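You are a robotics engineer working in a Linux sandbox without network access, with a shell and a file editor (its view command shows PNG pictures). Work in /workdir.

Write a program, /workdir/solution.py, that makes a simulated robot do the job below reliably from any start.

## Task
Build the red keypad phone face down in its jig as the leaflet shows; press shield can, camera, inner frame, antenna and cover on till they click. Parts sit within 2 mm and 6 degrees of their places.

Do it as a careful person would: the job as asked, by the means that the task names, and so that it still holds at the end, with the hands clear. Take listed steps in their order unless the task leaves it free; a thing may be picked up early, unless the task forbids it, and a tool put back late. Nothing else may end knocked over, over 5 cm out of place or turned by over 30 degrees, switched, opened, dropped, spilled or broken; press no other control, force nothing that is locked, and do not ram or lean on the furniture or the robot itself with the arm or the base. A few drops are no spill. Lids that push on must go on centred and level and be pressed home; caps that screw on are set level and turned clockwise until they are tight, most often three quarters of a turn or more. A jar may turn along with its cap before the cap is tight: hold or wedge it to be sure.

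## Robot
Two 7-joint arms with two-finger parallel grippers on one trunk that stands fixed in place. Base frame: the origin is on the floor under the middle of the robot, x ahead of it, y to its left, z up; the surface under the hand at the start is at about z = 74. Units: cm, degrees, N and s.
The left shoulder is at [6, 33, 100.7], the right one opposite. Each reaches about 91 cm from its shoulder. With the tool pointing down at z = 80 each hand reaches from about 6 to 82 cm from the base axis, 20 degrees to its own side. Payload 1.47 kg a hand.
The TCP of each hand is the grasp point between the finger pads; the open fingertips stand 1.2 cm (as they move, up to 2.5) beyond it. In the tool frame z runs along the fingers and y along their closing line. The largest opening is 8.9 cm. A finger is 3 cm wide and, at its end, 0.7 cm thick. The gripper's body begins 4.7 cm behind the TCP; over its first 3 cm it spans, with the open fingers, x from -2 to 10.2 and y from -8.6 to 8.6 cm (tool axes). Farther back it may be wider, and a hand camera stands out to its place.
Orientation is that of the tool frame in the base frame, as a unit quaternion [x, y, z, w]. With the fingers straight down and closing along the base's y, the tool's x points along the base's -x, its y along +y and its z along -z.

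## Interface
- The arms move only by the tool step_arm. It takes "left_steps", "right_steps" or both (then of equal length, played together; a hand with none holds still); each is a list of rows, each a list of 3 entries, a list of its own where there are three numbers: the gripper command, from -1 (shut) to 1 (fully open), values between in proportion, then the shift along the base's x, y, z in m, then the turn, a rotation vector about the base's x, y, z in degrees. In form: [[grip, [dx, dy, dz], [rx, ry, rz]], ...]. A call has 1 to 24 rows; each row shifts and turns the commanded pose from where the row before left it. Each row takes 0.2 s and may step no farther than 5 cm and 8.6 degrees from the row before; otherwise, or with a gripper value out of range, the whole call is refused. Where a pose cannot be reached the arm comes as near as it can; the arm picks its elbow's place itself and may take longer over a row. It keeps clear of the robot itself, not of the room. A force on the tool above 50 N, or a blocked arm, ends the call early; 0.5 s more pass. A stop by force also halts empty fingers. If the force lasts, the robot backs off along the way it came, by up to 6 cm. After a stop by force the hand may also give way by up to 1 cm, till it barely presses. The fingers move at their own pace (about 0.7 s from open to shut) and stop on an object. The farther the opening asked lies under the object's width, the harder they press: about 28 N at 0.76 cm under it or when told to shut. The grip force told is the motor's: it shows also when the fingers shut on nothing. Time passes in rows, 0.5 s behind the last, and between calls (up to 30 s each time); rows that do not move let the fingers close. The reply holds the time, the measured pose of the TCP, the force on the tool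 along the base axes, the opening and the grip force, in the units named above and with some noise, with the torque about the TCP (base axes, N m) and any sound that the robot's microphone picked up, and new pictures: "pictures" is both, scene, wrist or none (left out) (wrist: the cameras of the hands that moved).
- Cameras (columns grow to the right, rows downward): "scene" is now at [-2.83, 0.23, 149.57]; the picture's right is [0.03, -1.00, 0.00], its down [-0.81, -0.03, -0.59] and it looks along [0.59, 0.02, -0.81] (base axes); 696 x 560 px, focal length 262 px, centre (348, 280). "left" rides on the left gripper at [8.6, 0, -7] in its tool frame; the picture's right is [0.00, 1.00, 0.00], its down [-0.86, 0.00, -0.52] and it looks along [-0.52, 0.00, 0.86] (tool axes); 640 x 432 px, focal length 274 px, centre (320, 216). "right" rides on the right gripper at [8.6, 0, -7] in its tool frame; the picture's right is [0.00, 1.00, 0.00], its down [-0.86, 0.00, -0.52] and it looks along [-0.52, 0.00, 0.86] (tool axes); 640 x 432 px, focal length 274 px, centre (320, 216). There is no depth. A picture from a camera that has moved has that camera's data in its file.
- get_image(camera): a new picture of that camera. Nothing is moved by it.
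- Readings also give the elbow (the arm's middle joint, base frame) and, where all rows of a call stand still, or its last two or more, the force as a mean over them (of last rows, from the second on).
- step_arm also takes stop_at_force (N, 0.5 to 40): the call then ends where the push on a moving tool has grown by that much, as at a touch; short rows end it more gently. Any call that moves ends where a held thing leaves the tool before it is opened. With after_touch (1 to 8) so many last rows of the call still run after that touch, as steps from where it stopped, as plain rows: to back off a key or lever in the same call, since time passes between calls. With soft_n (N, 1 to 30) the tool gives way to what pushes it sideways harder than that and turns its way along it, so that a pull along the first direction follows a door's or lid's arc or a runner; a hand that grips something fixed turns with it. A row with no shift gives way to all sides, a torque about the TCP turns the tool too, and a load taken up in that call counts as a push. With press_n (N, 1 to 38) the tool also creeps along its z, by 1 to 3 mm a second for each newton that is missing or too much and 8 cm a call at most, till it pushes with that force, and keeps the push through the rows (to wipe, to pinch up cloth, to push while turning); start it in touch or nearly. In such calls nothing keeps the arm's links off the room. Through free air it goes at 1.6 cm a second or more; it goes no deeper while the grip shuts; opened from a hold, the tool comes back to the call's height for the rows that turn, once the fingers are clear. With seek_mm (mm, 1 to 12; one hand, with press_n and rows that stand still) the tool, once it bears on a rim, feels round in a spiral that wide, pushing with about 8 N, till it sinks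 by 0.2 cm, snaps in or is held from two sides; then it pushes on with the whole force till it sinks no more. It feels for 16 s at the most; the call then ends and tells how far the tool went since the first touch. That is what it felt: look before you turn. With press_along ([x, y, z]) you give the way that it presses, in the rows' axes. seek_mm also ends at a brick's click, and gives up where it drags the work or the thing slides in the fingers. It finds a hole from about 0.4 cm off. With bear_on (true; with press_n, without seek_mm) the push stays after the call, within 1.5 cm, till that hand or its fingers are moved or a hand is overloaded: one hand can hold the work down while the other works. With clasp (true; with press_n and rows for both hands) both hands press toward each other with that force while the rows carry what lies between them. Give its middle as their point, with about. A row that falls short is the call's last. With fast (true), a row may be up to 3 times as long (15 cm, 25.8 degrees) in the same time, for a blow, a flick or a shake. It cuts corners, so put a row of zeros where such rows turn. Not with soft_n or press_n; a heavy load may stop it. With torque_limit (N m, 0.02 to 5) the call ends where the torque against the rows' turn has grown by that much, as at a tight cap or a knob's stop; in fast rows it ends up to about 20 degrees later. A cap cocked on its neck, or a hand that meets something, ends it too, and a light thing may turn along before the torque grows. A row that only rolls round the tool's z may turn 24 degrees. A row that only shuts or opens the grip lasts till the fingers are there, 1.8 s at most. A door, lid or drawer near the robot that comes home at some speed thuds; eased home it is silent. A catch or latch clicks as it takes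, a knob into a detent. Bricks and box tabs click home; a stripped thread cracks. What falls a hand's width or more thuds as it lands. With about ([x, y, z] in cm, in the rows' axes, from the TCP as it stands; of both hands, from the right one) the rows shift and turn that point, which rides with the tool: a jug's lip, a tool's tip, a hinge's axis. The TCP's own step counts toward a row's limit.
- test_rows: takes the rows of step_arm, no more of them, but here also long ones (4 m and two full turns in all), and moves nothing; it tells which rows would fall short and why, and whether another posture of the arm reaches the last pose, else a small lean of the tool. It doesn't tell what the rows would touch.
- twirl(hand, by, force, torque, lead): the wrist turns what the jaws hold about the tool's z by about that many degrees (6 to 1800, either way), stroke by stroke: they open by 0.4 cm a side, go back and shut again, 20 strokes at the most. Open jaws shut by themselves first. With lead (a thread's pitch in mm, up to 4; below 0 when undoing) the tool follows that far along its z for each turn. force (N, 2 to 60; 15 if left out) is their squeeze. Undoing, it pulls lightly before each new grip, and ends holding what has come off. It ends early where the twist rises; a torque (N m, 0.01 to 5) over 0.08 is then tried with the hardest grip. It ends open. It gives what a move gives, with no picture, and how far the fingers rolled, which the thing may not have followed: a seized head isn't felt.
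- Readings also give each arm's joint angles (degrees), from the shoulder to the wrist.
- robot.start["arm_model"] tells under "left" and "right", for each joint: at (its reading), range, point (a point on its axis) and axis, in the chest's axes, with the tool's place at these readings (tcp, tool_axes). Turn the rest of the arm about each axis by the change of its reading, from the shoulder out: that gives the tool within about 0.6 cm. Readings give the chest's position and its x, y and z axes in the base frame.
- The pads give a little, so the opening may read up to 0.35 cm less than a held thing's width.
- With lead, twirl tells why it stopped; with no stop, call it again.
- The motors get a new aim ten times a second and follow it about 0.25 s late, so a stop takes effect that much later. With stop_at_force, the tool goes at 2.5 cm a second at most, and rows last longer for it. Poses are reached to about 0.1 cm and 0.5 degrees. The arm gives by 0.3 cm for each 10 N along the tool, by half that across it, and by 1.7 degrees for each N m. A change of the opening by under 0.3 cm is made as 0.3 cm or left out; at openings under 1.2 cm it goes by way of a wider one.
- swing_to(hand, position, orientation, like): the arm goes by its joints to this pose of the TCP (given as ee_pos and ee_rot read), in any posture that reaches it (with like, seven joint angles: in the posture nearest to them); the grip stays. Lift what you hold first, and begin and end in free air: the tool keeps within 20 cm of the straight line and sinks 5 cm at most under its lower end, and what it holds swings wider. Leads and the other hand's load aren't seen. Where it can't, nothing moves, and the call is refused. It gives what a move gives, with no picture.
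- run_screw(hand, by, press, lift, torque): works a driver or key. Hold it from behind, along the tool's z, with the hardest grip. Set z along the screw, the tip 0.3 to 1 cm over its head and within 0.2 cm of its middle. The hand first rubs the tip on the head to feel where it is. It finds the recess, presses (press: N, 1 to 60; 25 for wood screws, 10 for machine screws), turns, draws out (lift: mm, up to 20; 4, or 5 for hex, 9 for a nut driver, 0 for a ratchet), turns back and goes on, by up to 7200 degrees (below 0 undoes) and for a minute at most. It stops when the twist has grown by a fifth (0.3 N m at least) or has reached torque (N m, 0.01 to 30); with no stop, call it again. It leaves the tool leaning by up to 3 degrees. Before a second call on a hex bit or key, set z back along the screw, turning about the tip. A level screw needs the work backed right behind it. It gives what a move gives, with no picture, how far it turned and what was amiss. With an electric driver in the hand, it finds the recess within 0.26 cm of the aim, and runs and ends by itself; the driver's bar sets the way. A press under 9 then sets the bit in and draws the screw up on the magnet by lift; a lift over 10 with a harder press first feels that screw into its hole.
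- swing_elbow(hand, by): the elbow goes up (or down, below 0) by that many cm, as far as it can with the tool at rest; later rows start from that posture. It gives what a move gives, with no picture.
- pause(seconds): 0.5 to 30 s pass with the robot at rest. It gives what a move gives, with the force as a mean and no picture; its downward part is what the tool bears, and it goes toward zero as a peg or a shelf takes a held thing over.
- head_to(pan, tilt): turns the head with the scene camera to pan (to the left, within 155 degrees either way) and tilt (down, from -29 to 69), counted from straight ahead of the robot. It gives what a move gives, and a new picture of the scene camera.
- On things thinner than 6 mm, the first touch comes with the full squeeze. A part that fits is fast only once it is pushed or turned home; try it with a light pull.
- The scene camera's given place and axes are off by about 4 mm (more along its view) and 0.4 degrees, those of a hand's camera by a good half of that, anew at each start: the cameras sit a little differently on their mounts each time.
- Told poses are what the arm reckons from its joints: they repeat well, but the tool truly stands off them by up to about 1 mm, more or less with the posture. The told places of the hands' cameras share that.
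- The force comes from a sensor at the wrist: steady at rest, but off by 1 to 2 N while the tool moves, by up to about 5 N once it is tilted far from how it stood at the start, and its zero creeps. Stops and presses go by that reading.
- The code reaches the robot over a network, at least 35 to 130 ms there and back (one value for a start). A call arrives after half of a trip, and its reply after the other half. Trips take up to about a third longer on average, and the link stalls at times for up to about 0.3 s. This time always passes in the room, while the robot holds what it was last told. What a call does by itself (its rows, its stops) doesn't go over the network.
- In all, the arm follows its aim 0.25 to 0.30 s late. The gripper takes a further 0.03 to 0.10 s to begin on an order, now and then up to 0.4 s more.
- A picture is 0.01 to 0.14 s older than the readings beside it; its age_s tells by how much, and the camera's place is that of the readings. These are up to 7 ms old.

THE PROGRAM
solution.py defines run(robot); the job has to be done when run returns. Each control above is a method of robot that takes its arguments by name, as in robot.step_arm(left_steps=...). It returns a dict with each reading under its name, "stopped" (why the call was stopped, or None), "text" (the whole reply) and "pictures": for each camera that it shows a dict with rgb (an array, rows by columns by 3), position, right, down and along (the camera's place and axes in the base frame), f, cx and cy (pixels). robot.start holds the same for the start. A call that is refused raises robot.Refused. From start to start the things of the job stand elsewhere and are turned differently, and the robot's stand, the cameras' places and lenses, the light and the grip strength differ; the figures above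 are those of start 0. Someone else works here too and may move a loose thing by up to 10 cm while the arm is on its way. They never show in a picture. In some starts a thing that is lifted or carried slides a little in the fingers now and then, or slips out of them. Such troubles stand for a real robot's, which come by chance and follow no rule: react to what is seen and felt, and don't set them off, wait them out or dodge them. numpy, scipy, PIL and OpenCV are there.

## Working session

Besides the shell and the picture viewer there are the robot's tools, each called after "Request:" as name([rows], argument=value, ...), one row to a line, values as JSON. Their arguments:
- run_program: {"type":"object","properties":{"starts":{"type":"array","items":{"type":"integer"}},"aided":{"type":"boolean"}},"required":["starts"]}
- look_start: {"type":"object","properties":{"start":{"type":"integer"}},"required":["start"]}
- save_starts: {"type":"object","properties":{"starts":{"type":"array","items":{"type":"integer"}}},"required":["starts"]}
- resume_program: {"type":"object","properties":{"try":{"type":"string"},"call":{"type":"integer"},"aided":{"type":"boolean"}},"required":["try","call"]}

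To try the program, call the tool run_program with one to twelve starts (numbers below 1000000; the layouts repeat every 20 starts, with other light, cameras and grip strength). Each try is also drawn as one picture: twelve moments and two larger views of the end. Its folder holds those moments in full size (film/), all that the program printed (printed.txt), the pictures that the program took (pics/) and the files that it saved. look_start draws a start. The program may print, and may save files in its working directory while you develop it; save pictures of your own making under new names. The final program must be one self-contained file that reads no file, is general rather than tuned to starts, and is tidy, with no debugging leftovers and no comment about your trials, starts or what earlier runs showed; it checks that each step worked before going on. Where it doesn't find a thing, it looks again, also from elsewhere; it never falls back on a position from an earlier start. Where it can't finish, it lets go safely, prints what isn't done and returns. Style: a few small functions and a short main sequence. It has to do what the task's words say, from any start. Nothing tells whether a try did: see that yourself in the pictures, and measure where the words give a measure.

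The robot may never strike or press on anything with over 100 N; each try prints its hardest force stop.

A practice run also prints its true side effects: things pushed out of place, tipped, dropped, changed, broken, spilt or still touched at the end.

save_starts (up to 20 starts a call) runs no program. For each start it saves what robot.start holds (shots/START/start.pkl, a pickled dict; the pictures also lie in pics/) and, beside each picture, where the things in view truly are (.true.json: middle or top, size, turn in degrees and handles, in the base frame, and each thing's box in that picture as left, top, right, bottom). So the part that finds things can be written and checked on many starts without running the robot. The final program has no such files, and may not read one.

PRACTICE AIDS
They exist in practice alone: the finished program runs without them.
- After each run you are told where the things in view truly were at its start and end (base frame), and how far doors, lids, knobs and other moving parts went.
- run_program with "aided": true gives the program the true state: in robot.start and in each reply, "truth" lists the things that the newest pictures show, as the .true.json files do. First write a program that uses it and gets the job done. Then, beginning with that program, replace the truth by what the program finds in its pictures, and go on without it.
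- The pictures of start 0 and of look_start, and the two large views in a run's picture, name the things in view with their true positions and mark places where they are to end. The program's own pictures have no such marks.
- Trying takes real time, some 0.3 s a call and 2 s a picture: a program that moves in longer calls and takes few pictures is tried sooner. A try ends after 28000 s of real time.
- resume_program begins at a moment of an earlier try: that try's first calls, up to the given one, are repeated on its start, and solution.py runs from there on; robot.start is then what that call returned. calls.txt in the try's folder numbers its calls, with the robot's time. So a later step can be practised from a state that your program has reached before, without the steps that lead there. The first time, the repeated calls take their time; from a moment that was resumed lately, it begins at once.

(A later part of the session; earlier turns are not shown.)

```bash
cd /workdir && cat src/a_shapes.py src/b_models.py src/c_vision.py
```

```text
"""Builds the red keypad phone in its jig.

Every part is described by its outline and print. Template matching finds a part, and fitting the
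description's edges to pictures of a hand camera measures it. Lengths are in cm, angles in degrees.
A part's own frame has x towards the phone's earpiece end, y to the left and z = 0 in its top face.
"""
import copy
from collections import namedtuple
from itertools import chain

import cv2
import numpy as np
from numpy.lib.stride_tricks import sliding_window_view
from scipy.spatial.transform import Rotation

TABLE, MAT_TOP = 74.0, 74.6

# ---------------------------------------------------------------- what the parts look like

MAT, WHITE, BLACK = (100, 145, 185), (220, 215, 200), (35, 35, 35)
RED, GREEN, BLUE = (175, 40, 38), (35, 105, 55), (50, 85, 170)
GOLD, YELLOW, ORANGE = (205, 170, 70), (235, 195, 45), (220, 120, 40)
GREY, SILVER, CREAM = (100, 100, 100), (180, 180, 180), (240, 200, 120)


def box(x, y, long, wide, radius=0.0):
    """The corners of a rounded rectangle, counter-clockwise."""
    arc = np.linspace(0, np.pi / 2, 7 if radius else 1)
    corners = []
    for k, sign in enumerate(((1, 1), (-1, 1), (-1, -1), (1, -1))):
        middle = np.array([x, y]) + np.array(sign) * (np.array([long, wide]) / 2 - radius)
        corners.append(middle + radius * np.c_[np.cos(arc + k * np.pi / 2), np.sin(arc + k * np.pi / 2)])
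    return np.vstack(corners)


def disc(x, y, diameter):
    return box(x, y, diameter, diameter, diameter / 2)


def patch(polygon, colour, z=0.0, depth=0.0):
    """A flat print (no depth), a solid that reaches down from z, or a pit (depth below zero)."""
    return np.array(polygon, float), colour, z, depth


class Shape:
    """Patches, the first being the body, and points along their edges.
    Turned by symmetry degrees it is the same again; 0 means round."""

    def __init__(self, *patches, symmetry=360):
        self.patches, self.symmetry = patches, symmetry
        self.size = np.ptp(patches[0][0], axis=0)
        self.low = np.r_[-self.size / 2, patches[0][2] - patches[0][3]]
        self.high = np.r_[self.size / 2, max(z for _, _, z, _ in patches)]
        self.is_thin = self.low[2] > -0.1
        self.crest = max(z for polygon, _, z, _ in patches if (polygon.min(0) * polygon.max(0) < 0).all())
        spacing = np.clip(self.size.max() / 50, 0.06, 0.14)
        rows = []
        for index, (polygon, colour, z, depth) in enumerate(patches):
            points, normals = along_edges(polygon, spacing)
            tone = np.zeros((len(points), 3))
            if not depth:
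                tone = self.colour_at(points + 0.03 * normals) - self.colour_at(points - 0.03 * normals)
            ones = np.ones(len(points))
            rows.append(np.c_[points, z * ones, normals * (-1 if depth < 0 else 1), abs(depth) * ones, tone, index * ones])
        rows = np.vstack(rows)
        rows = rows[(rows[:, 5] > 0) | rows[:, 6:9].any(axis=1)]
        self.points, self.normals = rows[:, :3], np.c_[rows[:, 3:5], np.zeros(len(rows))]
        self.depths, self.index = rows[:, 5], rows[:, 9]
        self.tones = rows[:, 6:9] / np.maximum(np.linalg.norm(rows[:, 6:9], axis=1, keepdims=True), 1)

    def colour_at(self, points):
        colours = np.tile(np.array(MAT, float), (len(points), 1))
        for polygon, colour, _, _ in self.patches:
            inside = [cv2.pointPolygonTest(polygon.astype('f4'), tuple(p), False) > 0 for p in points]
            colours[inside] = colour
        return colours


def along_edges(polygon, spacing):
    """Evenly spaced points on a polygon and their outward normals."""
    sides = np.roll(polygon, -1, axis=0) - polygon
    lengths = np.linalg.norm(sides, axis=1)
    ends = np.cumsum(lengths)
    count = max(8, 4 * round(ends[-1] / spacing / 4))
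    at = (np.arange(count) + 0.5) * ends[-1] / count
    side = np.searchsorted(ends, at)
    tangents = sides[side] / lengths[side, None]
    return polygon[side] + tangents * (at - ends[side] + lengths[side])[:, None], tangents[:, ::-1] * (1, -1)



PIN_HOLES = ((5.3, 1.8), (-5.6, -1.5))
SHAPES = {
    'shell': Shape(patch(box(0, 0, 12.58, 5.58, 0.95), RED, 0.21, 0.39),
                   patch(box(0, 0, 12.19, 5.19, 0.75), RED, 0.365, 0.15),
                   patch(box(2.1, 0, 4.2, 3.4), BLACK),
                   patch(box(-2.9, 0, 4.2, 4.0, 0.35), WHITE, -0.05, -0.13),
                   patch(box(5.22, 0, 1.23, 1.93, 0.2), BLACK, 0.18, 0.17),
                   patch(box(5.22, 0, 0.98, 1.68, 0.1), RED, 0.18, -0.17)),
    'keymat': Shape(patch(box(0, 0, 4.58, 4.48, 0.2), WHITE, 0, 0.3),
                    patch(disc(1.49, 0, 1.26), BLACK), patch(disc(1.49, 0, 0.81), WHITE),
                    *[patch(disc(0.37 - 0.69 * i, 1.25 * j, 0.365), GREY) for i in range(4) for j in (-1, 0, 1)]),
    'screen': Shape(patch(box(0, 0, 4.6, 3.8, 0.1), WHITE, -0.02, 0.3),
                    patch(box(0, 0, 4.3, 3.5), SILVER),
                    patch(box(-1.325, 0, 1.64, 1.97), ORANGE), patch(box(-0.905, 0, 0.44, 1.26), BLACK)),
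    'earpiece': Shape(patch(box(0, 0, 0.89, 1.59, 0.25), GOLD, -0.025, 0.335), patch(box(0, 0, 0.5, 1.0), BLACK),
                      symmetry=180),
    'main board': Shape(patch(box(0, 0, 12.0, 5.0, 0.65), GREEN, 0, 0.08),
                        patch(box(0.8, 0, 1.5, 2.5), BLACK),
                        *[patch(box(0.8 + i, 0.5 * j, 0.32, 0.26), GOLD) for i in (-0.3, 0.3) for j in (-1, 0, 1)],
                        patch(box(-1.55, 0.95, 0.9, 0.9), BLACK, 0.09, 0.09),
                        patch(box(-1.5, -0.9, 0.6, 1.0), BLACK, 0.09, 0.09),
                        patch(box(3.9, -1.7, 1.78, 0.99, 0.15), BLACK, 0.22, 0.21),
                        patch(box(-3.8, 0, 2.3, 3.1), GOLD),
                        patch(box(-3.85, 0.55, 1.1, 1.1), BLACK, 0.09, 0.09),
                        patch(box(-3.85, -0.65, 0.9, 0.7), BLACK, 0.09, 0.09)),
    'shield can': Shape(patch(box(0, 0, 2.2, 3.0, 0.1), SILVER, 0, 0.3),
                        *[patch(disc(0.1 + 0.5 * i, 0.5 * j, 0.28), GREY) for i in (-1, 0, 1) for j in range(-2, 3)]),
    'camera': Shape(patch(box(0, 0, 1.185, 1.185, 0.05), BLACK, 0, 0.57), patch(disc(0, 0, 0.9), BLACK, 0.28, 0.27),
                    symmetry=90),
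    'sim card': Shape(patch([(0.75, 1.25), (-0.75, 1.25), (-0.75, -0.95), (-0.45, -1.25), (0.75, -1.25)],
                            YELLOW, 0, 0.02),
                      patch([(0, -1.0), (0.45, -0.25), (0.15, -0.25), (0.15, 0.88), (-0.15, 0.88),
                             (-0.15, -0.25), (-0.45, -0.25)], BLACK)),
    'motor': Shape(patch(box(0, 0, 1.5, 0.7, 0.12), BLUE, -0.08, 0.52), patch(box(0, 0, 1.0, 0.36), WHITE),
                   symmetry=180),
    'inner frame': Shape(patch(box(0, 0, 12.1, 5.1, 0.7), GREY, 0, 0.47),
                         patch(box(4.1, 0, 1.3, 1.3, 0.1), MAT, 0, -0.01),
                         patch(box(3.9, -1.7, 1.65, 0.86, 0.1), MAT, 0, -0.01),
                         patch(box(0.8, 0, 1.2, 2.2, 0.1), MAT, 0, -0.01),
                         patch(box(2.35, -0.8, 0.3, 1.4), GOLD),
                         *[patch(disc(x, y, 0.34), BLACK) for x, y in PIN_HOLES]),
    'antenna': Shape(patch(box(0, 0, 0.8, 2.58, 0.05), ORANGE, -0.02, 0.41),
                     *[patch(box(x, 0, 0.1, 2.2), CREAM) for x in (-0.19, 0, 0.19)], symmetry=180),
    'loudspeaker': Shape(patch(disc(0, 0, 1.92), SILVER, 0, 0.45),
                         patch(disc(0, 0, 1.5), BLACK), patch(disc(0, 0, 0.6), SILVER), symmetry=0),
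    'battery': Shape(patch(box(0, 0, 5.18, 3.58, 0.2), WHITE, -0.02, 0.46),
                     patch(box(1.985, 0, 1.0, 3.4), ORANGE),
                     *[patch(box(2.063, y, 0.55, 0.28), CREAM) for y in (-0.34, -0.75, -1.16)]),
    'cover': Shape(patch(box(0, 0, 12.58, 5.58, 0.95), RED, -0.04, 1.48),
                   patch(box(4.1, 0, 1.6, 1.6, 0.7), BLACK)),
}

# ---------------------------------------------------------------- poses and pictures


def pose(position=(0, 0, 0), turn=(0, 0, 0)):
    """A 4 x 4 pose from a position and a rotation vector."""
    matrix = np.eye(4)
    matrix[:3, :3] = Rotation.from_rotvec(np.array(turn, float), degrees=True).as_matrix()
    matrix[:3, 3] = position
    return matrix


def flat(position, yaw=0.0):
    return pose(position, (0, 0, yaw))


def raised(place, by):
    return pose((0, 0, by)) @ place


def at_least(place, height):
    return raised(place, max(0, height - place[2, 3]))


def apart(one, other):
    return np.linalg.norm((one - other)[:2, 3])


def apply(matrix, points):
    return points @ matrix[:3, :3].T + matrix[:3, 3]


def turn_of(matrix):
    return Rotation.from_matrix(matrix[:3, :3]).as_rotvec(degrees=True)


def yaw_of(matrix):
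    return np.degrees(np.arctan2(matrix[1, 0], matrix[0, 0]))


def tilt_of(matrix):
    return np.degrees(np.arccos(np.clip(matrix[2, 2], -1, 1)))


inv = np.linalg.inv


class View:
    """A picture, its camera's pose, and boxes (pose, low corner, high corner) that block the sight."""

    def __init__(self, picture, mount=np.eye(4), blinds=(), hand=None):
        self.rgb = cv2.GaussianBlur(picture['rgb'].astype('f4'), (0, 0), 0.6)
        self.told = pose(picture['position'])
        self.told[:3, :3] = Rotation.from_matrix(np.c_[picture['right'], picture['down'], picture['along']]).as_matrix()
        self.camera = self.told @ mount
        self.focal, self.centre = picture['f'], np.array([picture['cx'], picture['cy']]) - 0.5
        self.blinds, self.hand = list(blinds), hand

    def behind(self, things):
        """The same view, with these shapes at their places blocking the sight as well."""
        view = copy.copy(self)
        view.blinds = self.blinds + [(place, shape.low - 0.1, shape.high + 0.1) for shape, place in things]
        return view

    def from_hand(self):
        """The same view in the frame of the hand that took it."""
        view, back = copy.copy(self), inv(self.hand)
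        view.camera, view.blinds = back @ self.camera, [(back @ place, *box) for place, *box in self.blinds]
        return view

    def project(self, points, camera=None):
        local = apply(inv(self.camera if camera is None else camera), points)
        return self.focal * local[..., :2] / np.maximum(local[..., 2:], 1e-3) + self.centre

    def sees(self, points):
        pixels = self.project(points)
        seen = ((pixels > 3) & (pixels < np.array(self.rgb.shape[1::-1]) - 4)).all(axis=-1)
        for frame, low, high in self.blinds:
            eye = apply(inv(frame), self.camera[:3, 3])
            ray = apply(inv(frame), points) - eye + 1e-9
            one, other = (np.moveaxis((corner - eye) / ray, -1, 0).copy() for corner in (low, high))
            enters, leaves = np.minimum(one, other).max(axis=0), np.maximum(one, other).min(axis=0)
            seen &= (enters > leaves) | (enters > 1) | (leaves < 0)
        return seen

    def sample(self, pixels, blur=0):
        pixels = pixels.astype('f4')
        rgb = cv2.GaussianBlur(self.rgb, (0, 0), blur) if blur else self.rgb
        return cv2.remap(rgb, pixels[..., 0], pixels[..., 1], cv2.INTER_LINEAR, borderMode=cv2.BORDER_REPLICATE)


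def visible_edges(shape, place, view):
    """The edge points that a view shows: in the part's frame, as pixels, their normals there, their numbers."""
    eye = apply(inv(place), view.camera[:3, 3])
    points = shape.points.copy()
    wall_shows = ((eye - points) * shape.normals).sum(axis=1) > 0
    points[:, 2] -= shape.depths * wall_shows
    numbers = np.flatnonzero(view.sees(apply(place, points)))
    points = points[numbers]
    pixels = view.project(apply(place, points))
    tangents = view.project(apply(place, points + 0.01 * np.cross((0, 0, 1), shape.normals[numbers]))) - pixels
    normals = tangents[:, ::-1] * (-1, 1) / np.linalg.norm(tangents, axis=1, keepdims=True)
    return points, pixels, normals, numbers


def edge_strength(view, pixels, normals, tones):
    """How fast the colour changes along the normals: in the print's sense, or in any for an outline."""
    change = view.sample(pixels + 0.7 * normals[:, None]) - view.sample(pixels - 0.7 * normals[:, None])
    printed = tones.any(axis=1)[:, None]
    return np.where(printed, np.einsum('ijk,ik->ij', change, tones), np.linalg.norm(change, axis=2))


def best_shift(shape, place, view, span):
    """The shift in pixels, up to span, that lays the part's edges best on those of the picture."""
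    _, pixels, normals, numbers = visible_edges(shape, place, view)
    if len(pixels) < 10 or not span:
        return np.zeros(2)
    shifts = np.mgrid[-span:span + 1, -span:span + 1].reshape(2, -1).T
    strength = edge_strength(view, pixels[:, None] + shifts, normals, shape.tones[numbers])
    return shifts[np.tanh(np.maximum(strength, 0) / 40).sum(axis=0).argmax()]


def match_edges(shape, place, view, reach, span=0):
    """Pairs edge points with the nearest strong edges of the picture, up to reach pixels off."""
    points, pixels, normals, numbers = visible_edges(shape, place, view)
    if not len(points):
        return points, pixels, normals, np.zeros(0), numbers
    pixels = pixels + best_shift(shape, place, view, span)
    offsets = np.arange(-reach - 0.5, reach + 0.6, 0.5)
    strength = edge_strength(view, pixels[:, None] + offsets[:, None] * normals[:, None], normals, shape.tones[numbers])
    before, here, after = strength[:, :-2], strength[:, 1:-1], strength[:, 2:]
    peaks = np.where((here > before) & (here >= after), here * np.exp(-(offsets[1:-1] / reach) ** 2), 0)
    best = np.arange(len(points)), peaks.argmax(axis=1)
    bend = np.minimum(before[best] - 2 * here[best] + after[best], -1e-6)
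    shift = offsets[1:-1][best[1]] + 0.25 * np.clip((before[best] - after[best]) / bend, -1, 1)
    weights = np.clip((here[best] - 6) / 24, 0, 1) * (peaks[best] > 0)
    return points, pixels + shift[:, None] * normals, normals, weights, numbers


def fit(shape, guess, views, spread, mount_spread=(0,) * 6, span=0):
    """Fits a pose to the views. spread tells how far it may lie from the guess (3 shifts, 3 turns, in
    the part's axes), mount_spread how far the camera may sit from where the views have it.
    Returns the pose, the share of edge points (or of the print's) that agree, and the change to the camera."""
    spread = np.r_[spread, mount_spread, [0.008] * 3 * len(views)]
    free = np.flatnonzero(spread)

    def unpack(values):
        full = np.zeros(len(spread))
        full[free] = values * spread[free]
        mount = pose(full[6:9], full[9:12])
        cameras = [pose(shake) @ camera @ mount for shake, camera in zip(full[12:].reshape(-1, 3), told)]
        return guess @ pose(full[:3], full[3:6]), cameras, mount

    def misses(values):
        place, cameras, _ = unpack(values)
        return np.concatenate([((view.project(apply(place, points), camera) - targets) * normals).sum(axis=1)
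                               for view, camera, (points, targets, normals, _, _) in zip(views, cameras, matches)])

    told = [view.camera for view in views]
    values = np.zeros(len(free))
    for reach, span in ((3, span), (3, 0), (2, 0), (1.5, 0), (1.5, 0)):
        place, cameras, _ = unpack(values)
        for view, camera in zip(views, cameras):
            view.camera = camera
        matches = [match_edges(shape, place, view, reach, span) for view in views]
        strengths = np.concatenate([match[3] for match in matches])
        miss = misses(values)
        slopes = np.array([misses(values + step) - miss for step in 1e-3 * np.eye(len(free))]).T / 1e-3
        step = np.zeros(len(free))
        for width in (4 * span + 0.25 * reach,) + (0.25 * reach,) * 4:
            weights = strengths / (1 + ((miss + slopes @ step) / width) ** 2) / 0.6 ** 2
            step = -np.linalg.solve(slopes.T * weights @ slopes + np.eye(len(free)), slopes.T * weights @ miss + values)
        values = values + step
    for view, camera in zip(views, told):
        view.camera = camera
    agree = (strengths > 0.1) & (np.abs(misses(values)) < 0.7)
    printed = agree[shape.tones[np.concatenate([match[4] for match in matches])].any(axis=1)]
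    place, _, mount = unpack(values)
    return place, min(agree.sum() / max(len(agree), 20), (printed.sum() + 10) / (len(printed) + 10)), mount
```

```bash
cd /workdir && cat src/c_wfind.py src/d_hand.py
```

```text
# ---------------------------------------------------------------- finding things in a picture


def top_view(view, level, scale, spread=1.3):
    """The level plane below a camera as seen from above: its colours, what of it is seen, and its points."""
    eye = view.camera[:3, 3]
    height = eye[2] - level
    steps = np.arange(-spread * height, spread * height, 1 / scale)
    points = np.stack(np.meshgrid(eye[0] + steps, eye[1] + steps, [level]), axis=-1)[:, :, 0]
    left, top, wide, high = cv2.boundingRect(view.sees(points[::4, ::4]).astype('u1'))
    points = points[4 * top:4 * (top + high) + 1, 4 * left:4 * (left + wide) + 1]
    return view.sample(view.project(points), blur=0.3 * view.focal / height / scale), view.sees(points), points


def blueness(image):
    return (image[..., 2] - image[..., 0]) / (image.mean(axis=-1) + 20)


def find_mat(view):
    """The middle of the largest blue area on the table, or None."""
    image, seen, points = top_view(view, TABLE, 1, 1.6)
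    blue = seen & (blueness(image) > 0.19)
    outlines = cv2.findContours(cv2.morphologyEx(blue.astype('u1'), cv2.MORPH_OPEN, np.ones((3, 3))),
                                cv2.RETR_EXTERNAL, cv2.CHAIN_APPROX_NONE)[0]
    outline = max(outlines, key=cv2.contourArea, default=None)
    if outline is None or cv2.contourArea(outline) < 800:
        return None
    column, row = cv2.minAreaRect(outline)[0]
    return points[round(row), round(column)]


def is_taken(views, points):
    """Which of these points on the mat are seen to be something else than bare mat."""
    seen = np.array([view.sees(points) for view in views])
    blue = [blueness(view.sample(view.project(points))) > np.percentile(blueness(view.rgb[::8, ::8]), 85) / 2
            for view in views]
    return seen.any(axis=0) & ~(seen & blue).any(axis=0)


def grid_on_mat(place, half):
    """Points 0.25 cm apart that fill a rectangle with this middle and half size."""
    steps = [np.linspace(-h, h, int(8 * h) + 1) for h in half]
    return apply(flat((*place[:2, 3], MAT_TOP), yaw_of(place)), np.stack(np.meshgrid(*steps, [0]), axis=-1)[:, :, 0])


def clutter(views, place, half):
    return is_taken(views, grid_on_mat(place, half)).mean()


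def layers_of(image):
    """Per pixel: the colour (brightness counts for less than hue), its square, and the direction of an edge."""
    colour = (image - 0.5 * image.mean(axis=2, keepdims=True)) / 100
    dx, dy = (cv2.Sobel(image, -1, *order, scale=1 / 8) for order in ((1, 0), (0, 1)))
    xx, yy, xy = ((one * other).sum(axis=2, keepdims=True) for one, other in ((dx, dx), (dy, dy), (dx, dy)))
    return np.dstack([colour, (colour ** 2).sum(axis=2), np.dstack([xx - yy, 2 * xy]) / (xx + yy + 64)])


def template(shape, yaw, scale):
    """Weights for the layers and a constant, which add up to 1 for a perfect likeness of the part."""
    half = int(np.linalg.norm(shape.size) / 2 * scale) + 7
    image = np.full((8 * half + 4, 8 * half + 4, 4), (*MAT, 0), 'u1')
    for polygon, colour, _, _ in shape.patches:
        corners = (polygon @ flat((0, 0, 0), yaw)[:2, :2].T * scale + half) * 4 + 1.5
        cv2.fillPoly(image, [np.round(corners).astype('i4')], (*colour, 255))
    image = cv2.resize(image, None, fx=0.25, fy=0.25, interpolation=cv2.INTER_AREA)
    image = cv2.GaussianBlur(image.astype('f4'), (0, 0), 0.7)
    layers, body = layers_of(image[..., :3].copy()), image[..., 3] ** 2
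    margin = (cv2.dilate(body, np.ones((11, 11))) > 1000) & (cv2.dilate(body, np.ones((3, 3))) < 1000)
    area = (body / body.sum() + 0.15 * margin / margin.sum()).astype('f4')[..., None]
    edges = layers[..., 4:] / (layers[..., 4:] ** 2).sum()
    return np.dstack([2 * layers[..., :3] * area, -area, edges]), -(layers[..., 3:4] * area).sum()


def best_matches(layers, seen, yaws, weights, constants):
    """The most promising pixels, found with the mean templates of a few sectors, and their scores by yaw."""
    layers = np.pad(layers, [(weights.shape[1] // 2,) * 2] * 2 + [(0, 0)], 'edge')
    sectors = yaws % 180 // 45
    means = [weights[sectors == sector].mean(axis=0) for sector in set(sectors)]
    rough = np.max([sum(cv2.matchTemplate(layers[..., k:k + 3], mean[..., k:k + 3], cv2.TM_CCORR) for k in (0, 3))
                    for mean in means], axis=0)
    spots = np.unravel_index(np.argsort(np.where(seen, -rough, np.inf), axis=None)[:800], seen.shape)
    windows = sliding_window_view(layers, weights.shape[1:])[spots]
    return spots, windows.reshape(len(windows), -1) @ weights.reshape(len(yaws), -1).T + constants


def sightings(shape, views, level):
    """Level poses of what looks like the part with its top near that level, the best first."""
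    scale = np.clip(18 / shape.size.max(), 3, 7)
    yaws = np.arange(0, shape.symmetry or 1, 5 if shape.size.max() > 8 else 10)
    weights, constants = map(np.array, zip(*(template(shape, yaw, scale) for yaw in yaws)))
    found = []
    for view in views:
        image, seen, points = top_view(view, level, scale)
        blue = blueness(image)
        mat = np.median(image[seen & (blue >= np.percentile(blue[seen], 90) - 0.12)], axis=0)
        layers = layers_of(np.where(seen[..., None], image / (mat + 1), 1) * np.array(MAT, 'f4'))
        spots, scores = best_matches(layers, seen, yaws, weights, constants)
        rays = points[spots] - view.camera[:3, 3]
        slant = (rays[:, :2] ** 2).sum(axis=1) / rays[:, 2] ** 2
        found += zip(scores.max(axis=1) - 0.05 * slant, points[spots], yaws[scores.argmax(axis=1)])
    distinct = []
    for score, point, yaw in sorted(found, key=lambda sighting: -sighting[0]):
        if score > 0.25 and all(np.linalg.norm(point - other[:3, 3]) > 2 for other in distinct):
            distinct.append(flat(point, yaw))
    return distinct


def solids_of(shape):
    return [np.vstack([np.insert(polygon, 2, level, axis=1) for level in (z, z - depth)])
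            for polygon, _, z, depth in shape.patches]


def silhouette(shape, place, eye, middle, scale, half):
    """A part's outline as it falls on the level plane through middle, seen from the eye."""
    image = np.zeros((2 * half + 1, 2 * half + 1), 'f4')
    for corners in solids_of(shape):
        rays = apply(place, corners) - eye
        points = (eye + rays * (middle[2] - eye[2]) / rays[:, 2:] - middle)[:, :2] * scale + half
        cv2.fillConvexPoly(image, cv2.convexHull(np.round(16 * points).astype('i4')), 1, shift=4)
    return image


def resting_poses(shape, middle, levels):
    """The ways in which the camera may lie: upright, on its side, on its lens's rim or on its lens."""
    corners = np.vstack(solids_of(shape))
    for tilt, period in ((0, 90), (90, 360), (117, 360), (178, 90)):
        for yaw in range(0, period, 10):
            place = flat(middle, yaw) @ pose(turn=(0, tilt, 0)) @ pose((0, 0, 0.2))
            yield from (raised(place, level - apply(place, corners)[:, 2].min()) for level in levels)


def fit_block(shape, rough, views, on_mat, scale=20, half=30, span=24):
    """The resting pose whose outline best covers what is not blue (on the mat) or dark, and how well, up to 1."""
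    middle, steps = np.r_[rough[:2, 3], MAT_TOP + 0.3], np.arange(-half - span, half + span + 1) / scale
    points = middle + np.stack(np.meshgrid(steps, steps, [0]), axis=-1)[:, :, 0]
    images = [view.sample(view.project(points)) @ np.array((-1, 0, 1) if on_mat else (1, 1, 1), 'f4') for view in views]
    masks = [np.clip((0.63 - image / np.median(image)) / 0.15, -1, 1) for image in images]
    results = []
    for place in resting_poses(shape, middle, [MAT_TOP] if on_mat else [TABLE, TABLE + 0.3, MAT_TOP]):
        outlines = [silhouette(shape, place, view.camera[:3, 3], middle, scale, half) for view in views]
        _, score, _, at = cv2.minMaxLoc(sum(cv2.matchTemplate(*pair, cv2.TM_CCORR) for pair in zip(masks, outlines)))
        results.append((score, pose((*(np.array(at) - span) / scale, 0)) @ place, score / np.sum(outlines)))
    log('   lies', [(int(r[0]), round(tilt_of(r[1])), int(np.degrees(np.arctan2(r[1][1, 2], r[1][0, 2])))) for r in sorted(results, key=lambda r: -r[0])[:6]])  #dev
    return max(results, key=lambda result: result[0])[1:]


# ---------------------------------------------------------------- a hand

WIDEST, REACH = 8.9, 70
FINGERTIPS = np.array([1.5, 0.7])    # half the size of the shut fingers' end
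LEAST_DEPTH = 0.17    # how far the fingertips must reach down an edge for the pads to meet it
FLIP = pose(turn=(0, 180, 0))
POSTURE = [30, -10, -10, 112, -3, 78, -120]


class Trouble(Exception):
    """Something did not go as planned."""


def finger_length(gap):
    """How far the fingertips stand beyond the TCP."""
    return np.interp(gap, (0, 2, 3, 4, 5, 5.6, 7, 8.9), (2.46, 2.55, 2.52, 2.45, 2.33, 2.24, 1.92, 1.25))


class Hand:
    """An arm. Its place is the TCP's pose, with z up the fingers and x away from the camera."""

    def __init__(self, robot, side):
        self.robot, self.side = robot, side
        self.sign = 1 if side == 'left' else -1
        self.mount, self.opening, self.held_width = np.eye(4), WIDEST, 0
        self.phone = None
        self.read(robot.start)

    def read(self, reply):
        turn = Rotation.from_quat(reply[self.side + '_ee_rot']).as_rotvec(degrees=True)
        self.place = pose(reply[self.side + '_ee_pos'], turn) @ FLIP
        self.gap = reply[self.side + '_finger_gap']
        if self.gap < self.held_width - 0.3:
            self.held_width = 0
            raise Trouble('it slipped out of the fingers')
        return reply

    def stretch(self, place):
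        """How far a place lies from the shoulder, seen from above."""
        return np.hypot(place[0, 3] - 6, place[1, 3] - 33 * self.sign)

    def strain(self, place):
        """How far the wrist has to turn for a place: very much, where it would meet its stop."""
        yaw = self.sign * self.terms(place)[3]
        inward = np.degrees(np.arctan2(33 - self.sign * place[1, 3], place[0, 3] - 6))
        return abs(yaw) + 1000 * (yaw < min(-inward - 10, -15))

    def terms(self, place):
        """Position, yaw within the wrist's range, and lean."""
        yaw = self.sign * ((self.sign * yaw_of(place) + 70) % 360 - 70)
        return np.r_[place[:3, 3], yaw, turn_of(flat((0, 0, 0), -yaw) @ place)]

    def rows(self, targets, stride):
        """Rows that lead from the present place through the targets."""
        rows, before = [], self.place
        for target in targets:
            one, other = self.terms(before), self.terms(target)
            count = 1 + int(max(np.linalg.norm((other - one)[:3]) / stride, np.linalg.norm((other - one)[3:]) / 8))
            for terms in np.linspace(one, other, count + 1)[1:]:
                place = flat(terms[:3], terms[3]) @ pose(turn=terms[4:])
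                rows.append([2 * self.opening / WIDEST - 1, list((place - before)[:3, 3] / 100),
                             list(turn_of(place @ inv(before)))])
                before = place
        return rows

    def move(self, *targets, stride=4.0, rest=1, **options):
        rows = self.rows(list(targets) + [targets[-1]] * rest, stride)
        for first in range(0, len(rows), 24):
            reply = self.read(self.robot.step_arm(**{self.side + '_steps': rows[first:first + 24]}, **options))
            if reply['stopped']:
                if 'stop_at_force' not in options: log('   STOPPED', reply['stopped'])  #dev
                break
        return reply

    def swing(self, target):
        """Goes by the joints, which brings the arm into its usual posture."""
        self.move(at_least(self.place, TABLE + 18))
        quaternion = Rotation.from_matrix((target @ FLIP)[:3, :3]).as_quat()
        self.read(self.robot.swing_to(hand=self.side, position=list(target[:3, 3]), orientation=list(quaternion),
                                      like=POSTURE))

    def park(self):
        self.swing(flat((42, 48 * self.sign, TABLE + 26), 60 * self.sign))

    def travel(self, target):
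        """Goes up, across and down to the target."""
        level = max(TABLE + 6.8, target[2, 3])
        self.move(at_least(self.place, level), at_least(target, level), target)
        if not self.is_at(target):
            log('   SHORT', fmt(inv(target) @ self.place))  #dev
            self.swing(at_least(target, TABLE + 18))
            self.move(target)
        if not self.is_at(target):
            raise Trouble('the hand could not get there')

    def is_at(self, target):
        miss = inv(target) @ self.place
        return np.linalg.norm(miss[:3, 3]) < 0.6 and np.linalg.norm(turn_of(miss)) < 3

    def settle(self, target, within=0.02, tries=10):
        """Lands on the target again and again, until it is hit that closely."""
        self.move(target)
        for attempt in range(tries):
            if np.abs((target - self.place)[:3, 3] / (1, 1, 2)).max() <= within * (1 + attempt / tries):
                break
            self.move(raised(target, 0.3), target)

    def lower(self, target):
        """Goes slowly down to the target, and tells whether it touched something on the way."""
        return bool(self.move(target, stride=0.2, stop_at_force=2.5)['stopped'])

    def feel(self, by=1.8):
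        """Goes down till it bears lightly on something, and tells how high the fingertips are then."""
        if not self.lower(raised(self.place, -by)):
            raise Trouble('nothing was felt under the fingers')
        self.move(self.place, rest=3, press_n=4)
        return self.tip_height()

    def press(self, force):
        """Pushes down while it gives way sideways, and tells what was heard."""
        text = self.move(self.place, rest=7, press_n=force, soft_n=1)['text']
        return ' '.join(line for line in text.splitlines() if line.startswith('heard'))

    def tip_height(self):
        return self.place[2, 3] - finger_length(self.gap)

    def grip(self, opening):
        self.opening, self.held_width = np.clip(opening, 0, WIDEST), 0
        return self.move(self.place)

    def squeeze(self, width):
        """Shuts the jaws in small steps, since fast fingers ride up on a low edge."""
        for opening in np.arange(self.opening, width - 0.3, -0.31)[1:]:
            self.grip(opening)
        self.grip(width - 0.8)

    def lift(self, width, slack=0.0):
        """Takes hold of a thing that is so wide, or up to slack wider, and lifts it."""
        self.squeeze(width)
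        log('gap', self.gap, '%.2f' % width)  #dev
        if not width - 0.35 < self.gap < width + slack + 0.35:
            raise Trouble('the fingers missed it')
        self.held_width = self.gap
        self.move(raised(self.place, 1.5), stride=0.8)

    def let_go(self, slack=0.6):
        """Sets down what it still holds, and rises."""
        if self.held_width:
            self.held_width = 0
            self.lower(raised(self.place, -7))
        self.grip(self.gap + slack)
        self.move(raised(self.place, 1.5), stride=0.7)

    def look(self):
        """A view from the hand's camera, in which the fingers block the sight."""
        picture = self.move(self.place, rest=0, pictures='wrist')['pictures'][self.side]
        tip, half = finger_length(self.gap), self.gap / 2
        blinds = [(self.place, np.array([-3, -9, 4.5]), np.array([3, 9, 20]))]
        for side in (self.place, self.place @ flat((0, 0, 0), 180)):
            blinds += [(side, np.array([-1.6, half - 0.1, -tip - 0.1]), np.array([1.6, half + 0.9, 3])),
                       (side, np.array([-1.6, half, 1.5 - tip]), np.array([1.6, half + 1.6, 6])),
                       (side, np.array([-1.8, half - 1, 4 - tip]), np.array([1.8, 9, 6]))]
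        return View(picture, self.mount, blinds, self.place)

    def stereo(self, above, farthest):
        """Views from beside a place, where x stays under farthest, and from the place itself."""
        sides = [above @ pose((x, y * self.sign, 0)) for x in (4.5, 0, -4) for y in (5, -5)]
        side = min(sides, key=lambda place: max(0, self.stretch(place) - REACH, place[0, 3] - farthest))
        views = []
        if not self.held_width:
            self.opening = WIDEST
        for place in (side, above):
            self.travel(place)
            views.append(self.look())
        return views
```

```bash
cd /workdir && cat src/f_steps.py src/f_tput.py; cat dev.py ed.py; diff src_old036/f_tbad.py src/f_tbad.py | head -120
```

```text
# ---------------------------------------------------------------- picking a part up


def width_of(step):
    return SHAPES[step.name].size[0 if step.turn else 1]


def grasp_for(bench, step, part):
    """One of the part's poses that look the same and the hand's pose in its frame: those that suit the wrist."""
    hand, seat = bench.active, bench.seat_of(step)
    height = finger_length(width_of(step)) - step.depth
    ways = [(part @ flat((0, 0, 0), turn), flat((*step.offset, height), step.turn + flip))
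            for turn in range(0, 360, SHAPES[step.name].symmetry or 10) for flip in (0, 180)]
    return min(ways, key=lambda way: 1.1 * hand.strain(way[0] @ way[1]) + hand.strain(seat @ way[1]))


def pick(bench, step, part):
    """Takes the part, after letting it find its middle between the jaws. Returns its pose in the hand."""
    hand, width = bench.active, width_of(step)
    part, grasp = grasp_for(bench, step, part)
    hand.opening = width + 0.7
    hand.travel(raised(part @ grasp, 1.5))
    if hand.lower(part @ grasp):
        log('   TOUCHED', fmt(inv(part @ grasp) @ hand.place))  #dev
        hand.settle(raised(at_least(part @ grasp, hand.place[2, 3]), 0.08), within=0.03, tries=3)
        hand.lower(part @ grasp)
    else:
        hand.settle(part @ grasp, within=0.03, tries=5)
    if hand.tip_height() > part[2, 3] - LEAST_DEPTH:
        raise Trouble('something is in the way of the fingers')
    held = inv(hand.place) @ part
    hand.squeeze(width)
    hand.grip(width + 0.4)
    hand.lift(width)
    return held


def fit_loose(shape, start, views):
    """The pose of a loose part at whatever height and either way round, and the share of edges that agree.
    If it does not seem to lie level, it is tried leaning to every side."""
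    def best(starts, span, tilt):
        spread = (0.5, 0.5, 0.5, tilt, tilt, 5 * bool(shape.symmetry))
        return max((fit(shape, start, views, spread, span=span)[:2] for start in starts), key=lambda result: result[1])

    def both_ways(place):
        return [place @ flat((0, 0, 0), turn) for turn in (0, 180)[:1 + (shape.symmetry == 360)]]

    tilt = 4 * (shape.size.max() > 8)
    level = best(both_ways(best([raised(start, z) for z in (-0.4, 0.3)], 10, tilt)[0]), 2, tilt)
    if level[1] > 0.8:
        return level
    pitch, roll = np.minimum(np.degrees(1 / shape.size), 13)
    leans = [(0, 0, 0)] + [turn for k in (-2, -1, 1, 2) for turn in ((k * roll, 0, 0), (0, k * pitch, 0))]
    leaning = best([place for lean in leans for place in both_ways(start @ pose(turn=lean))], 12, 8)
    for _ in range(2):
        leaning = best(both_ways(leaning[0]), 4, 8)
    return max(level, (leaning[0], leaning[1] - 0.08), key=lambda result: result[1])


def measure(bench, step, rough):
    """Looks closely at a loose part, and follows it if it has been moved. Returns its pose or None.
    A camera that has tumbled, or lies at the mat's edge, is first stood up."""
    shape = SHAPES[step.name]
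    for _ in range(6):
        hand = bench.hand_for(rough, bench.seat_of(step))
        above = raised(np.matmul(*grasp_for(bench, step, rough)), 3)
        views = bench.stereo(flat(above[:3, 3]) if step.name == 'camera' else above)
        near = [place for place in bench.candidates(step.name, views) if apart(place, rough) < 14]
        start = next((place for place in near if apart(place, rough) < 2), rough)
        if step.name == 'camera' and not is_over_jig(hand.phone, start):
            on_mat = way_off_mat(hand.phone, start)[0] < -1.8
            start, share = fit_block(shape, start, views, on_mat)
            log('block', fmt(start), 'tilt %d' % tilt_of(start), '%.2f' % share, truth(step.name)); show('block', shape, start, views)  #dev
            if share > 0.5 and (tilt_of(start) > 10 or not on_mat):
                rough = stand_up(bench, start, on_mat)
                continue
        part, share = fit_loose(shape, start, views)
        log('found', hand.side, fmt(part), 't%d %.2f' % (tilt_of(part), share), truth(step.name)); show('found ' + step.name, shape, part, views)  #dev
        if share > 0.55:
            return part
        if not near or apart(near[0], rough) < 2:
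            break
        log('   MOVED', fmt(rough), fmt(near[0]))  #dev
        rough = near[0]
    return None


def find(bench, step, guesses):
    for rough in chain(guesses[:2], bench.search(step.name)):
        part = measure(bench, step, rough)
        if part is not None:
            return part
    raise Trouble('it was not found')


# ---------------------------------------------------------------- putting it in

RIM = 0.22    # the height of the ribs round a seat


def measure_base(bench, step, views):
    """Measures what the part goes onto again, if the views show enough of it."""
    hand, names = bench.active, list(bench.seats)
    above = [(SHAPES[name], hand.phone @ bench.seats[name]) for name in names[names.index(step.base) + 1:]]
    views = [view.behind(above) for view in views]
    base, share, _ = fit(SHAPES[step.base], hand.phone @ bench.seats[step.base], views, (0.2, 0.2, 0, 0, 0, 1), span=4)
    log('  base', fmt(inv(hand.phone @ bench.seats[step.base]) @ base), '%.2f' % share)  #dev
    if share < 0.6: show('base ' + step.name, SHAPES[step.base], base, views)  #dev
    if share > 0.55:
        hand.phone = base @ inv(bench.seats[step.base])


def aim(bench, step, held):
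    """Measures part and seat in the same pictures. Returns the hand's pose that brings them together."""
    shape = SHAPES[step.name]
    views = bench.stereo(raised(bench.seat_of(step) @ inv(held), 2.6))
    tilt = 2 if shape.size.max() > 4 else 0.7
    spread = (0.15, 0.15, 0.015, tilt, tilt, 1 * bool(shape.symmetry))
    seen, share, _ = fit(shape, held, [views[-1].from_hand()], spread, span=6)
    log('held', fmt(inv(held) @ seen), '%.2f' % share); show('held ' + step.name, shape, seen, [view.from_hand() for view in views])  #dev
    if share > 0.45:
        held = seen
    measure_base(bench, step, [view.behind([(shape, view.hand @ held)]) for view in views])
    return bench.seat_of(step) @ ERR(step) @ inv(held)


def put(hand, step, target):
    """Lowers the part till it or the fingers touch, and lets go.
    The narrow motor would topple off its socket's rim, so it is felt in while it is held."""
    hand.settle(raised(target, 1.1))
    hand.held_width = 0
    hand.feel()
    height = hand.place[2, 3] - target[2, 3]
    log('down', '%.2f' % height, (hand.place - target)[:2, 3])  #dev
    if step.name == 'motor' and height > 0.13:
        hand.move(hand.place, rest=3, press_n=8, seek_mm=3)
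        log('SEEK', (hand.place - target)[:3, 3])  #dev
    elif height > 0.18:
        hand.settle(raised(target, height + 0.06))
    else:
        hand.move(raised(hand.place, 0.03))
    hand.let_go(slack=0.4)


def inspect(bench, step):
    """The part's pose in the frame of its seat. It may lie level or hang on the seat's rim by any side."""
    shape, seat = SHAPES[step.name], bench.seat_of(step)
    views = bench.stereo(raised(seat, 5))
    pitch, roll = np.degrees(RIM / shape.size)
    starts = [raised(seat, 0.03), raised(seat, RIM)]
    starts += [seat @ pose((0, 0, RIM / 2 + shape.low[2]), turn) @ pose((0, 0, -shape.low[2]))
               for turn in ((roll, 0, 0), (-roll, 0, 0), (0, pitch, 0), (0, -pitch, 0))]
    spread = (0.3, 0.3, 0.12, max(2, roll / 4), max(2, pitch / 4), 4 * bool(shape.symmetry))
    part, share, _ = max((fit(shape, start, views, spread, span=8) for start in starts),
                         key=lambda result: result[1] - 0.004 * tilt_of(result[0]))
    show('seat ' + step.name, shape, part, views)  #dev
    if step.name not in ('inner frame', 'cover'):
        measure_base(bench, step, [view.behind([(shape, part)]) for view in views])
    log('LOOK', fmt(inv(bench.seat_of(step)) @ part), '%.2f' % share, truth(step.name))  #dev
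    if share < 0.45:
        raise Trouble('it was not seen in its place')
    return inv(bench.seat_of(step)) @ part


def touch_top(bench, step, off, spot=(0, 0)):
    """Sets the shut fingertips on the part, and tells how far it stands above its seat there."""
    hand, seat, crest = bench.active, bench.seat_of(step), SHAPES[step.name].crest
    hand.opening = 0
    top = flat(apply(seat @ off, np.r_[spot, crest]) + (0, 0, finger_length(0)))
    hand.move(raised(hand.place, 1), raised(top, 2), raised(top, 0.6), rest=2)
    return hand.feel() - crest - seat[2, 3]


def stroke(bench, step, off, in_vain):
    """Draws the part with the fingertips to its seat and on towards where it dips in.
    After strokes that were in vain it is drawn by its high end, and then also in other directions."""
    hand, shape = bench.active, SHAPES[step.name]
    rise = off[2, :2] * shape.size
    if in_vain and np.linalg.norm(rise) > 0.1:
        touch_top(bench, step, off, np.maximum(shape.size / 2 + 0.3 - FINGERTIPS, 0) * rise / np.linalg.norm(rise))
    way = -(apply(off, np.array([0, 0, shape.low[2]]))[:2] + 0.5 * rise)
    way = flat((0, 0, 0), (0, 0, 90, -90, 180)[in_vain % 5])[:3, :2] @ way * (1 + 0.25 / np.linalg.norm(way))
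    hand.move(pose(way) @ hand.place @ flat((0, 0, 0), -yaw_of(off)), stride=0.05, rest=2, press_n=4)
    log('STROKE', in_vain, way[:2], '%.2f' % (hand.tip_height() - shape.crest - bench.seat_of(step)[2, 3]))  #dev


def press_home(hand):
    """Presses straight down, harder and harder, and tells whether the part was heard to click and to stay."""
    heard = ''
    for force in (10, 20, 28, 35):
        if 'snap' not in heard:
            heard += hand.press(force)
            log('press', force, '%.2f' % hand.tip_height())  #dev
    heard += hand.press(4)
    return heard.rfind('snap') > heard.rfind('pop')


import time
np.set_printoptions(precision=2,suppress=True,linewidth=200)
TRUE={'keymat':'white keymat','screen':'small screen','earpiece':'gold earpiece','main board':'green main board','shield can':'shield can','camera':'square camera','sim card':'yellow sim card','motor':'blue vibration motor','inner frame':'grey inner frame','antenna':'orange antenna','loudspeaker':'round loudspeaker','battery':'white battery pack','cover':'red battery cover','shell':'red face shell'}
DEV=dict(n=0,calls=0,truth={},t0=time.time(),err=0,rng=None)
def fmt(P): return '[%.2f %.2f %.2f|%.1f %.1f %.1f]'%(*P[:3,3],*turn_of(P))
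def notes(r): return [l[:70] for l in r['text'].split('\n') if l.startswith(('heard','stopped'))] or ''
def log(*a):
    with open('log.txt','a') as f: print('%4d'%DEV['calls'],*a,file=f)
def truth(name):
    t=DEV['truth'].get(TRUE[name])
    return '' if t is None else 'T%s y%d t%d %s'%(t['centre'],(t['yaw']+270)%360-180,t['tilt'],t['foot_top_z'])
def show(tag,shape,place,views):
    cv2.imwrite('o%04d_%s.jpg'%(DEV['calls'],tag.replace(' ','_')),np.hstack([overlay(shape,place,v,360) for v in views])[...,::-1])
def ERR(step):
    e=DEV['err']
    if not e: return np.eye(4)
    E=flat((*DEV['rng'].uniform(-e,e,2),0)); log('err',fmt(E)); return E
class Spy:
    def __init__(self,robot):
        self.robot=robot; self.start=robot.start; self.Refused=robot.Refused
        DEV['rng']=np.random.default_rng(int(abs(robot.start['left_ee_pos'][0]*1000)))
    def __getattr__(self,name):
        def call(**k):
            r=getattr(self.robot,name)(**k); DEV['calls']+=1
            if r.get('truth') and r.get('pictures'): DEV['truth']={t['name']:t for t in r['truth']}
            if 'heard' in r['text']: log('   heard',notes(r))
            return r
        return call
def sub(p,a,b):
    s=open(p).read(); assert s.count(a)==1,(p,a,s.count(a)); open(p,'w').write(s.replace(a,b))
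def between(p,a,b,new):
    s=open(p).read(); i=s.index(a); j=s.index(b,i) if b else len(s); open(p,'w').write(s[:i]+new+s[j:])diff: src_old036/f_tbad.py: No such file or directory
```

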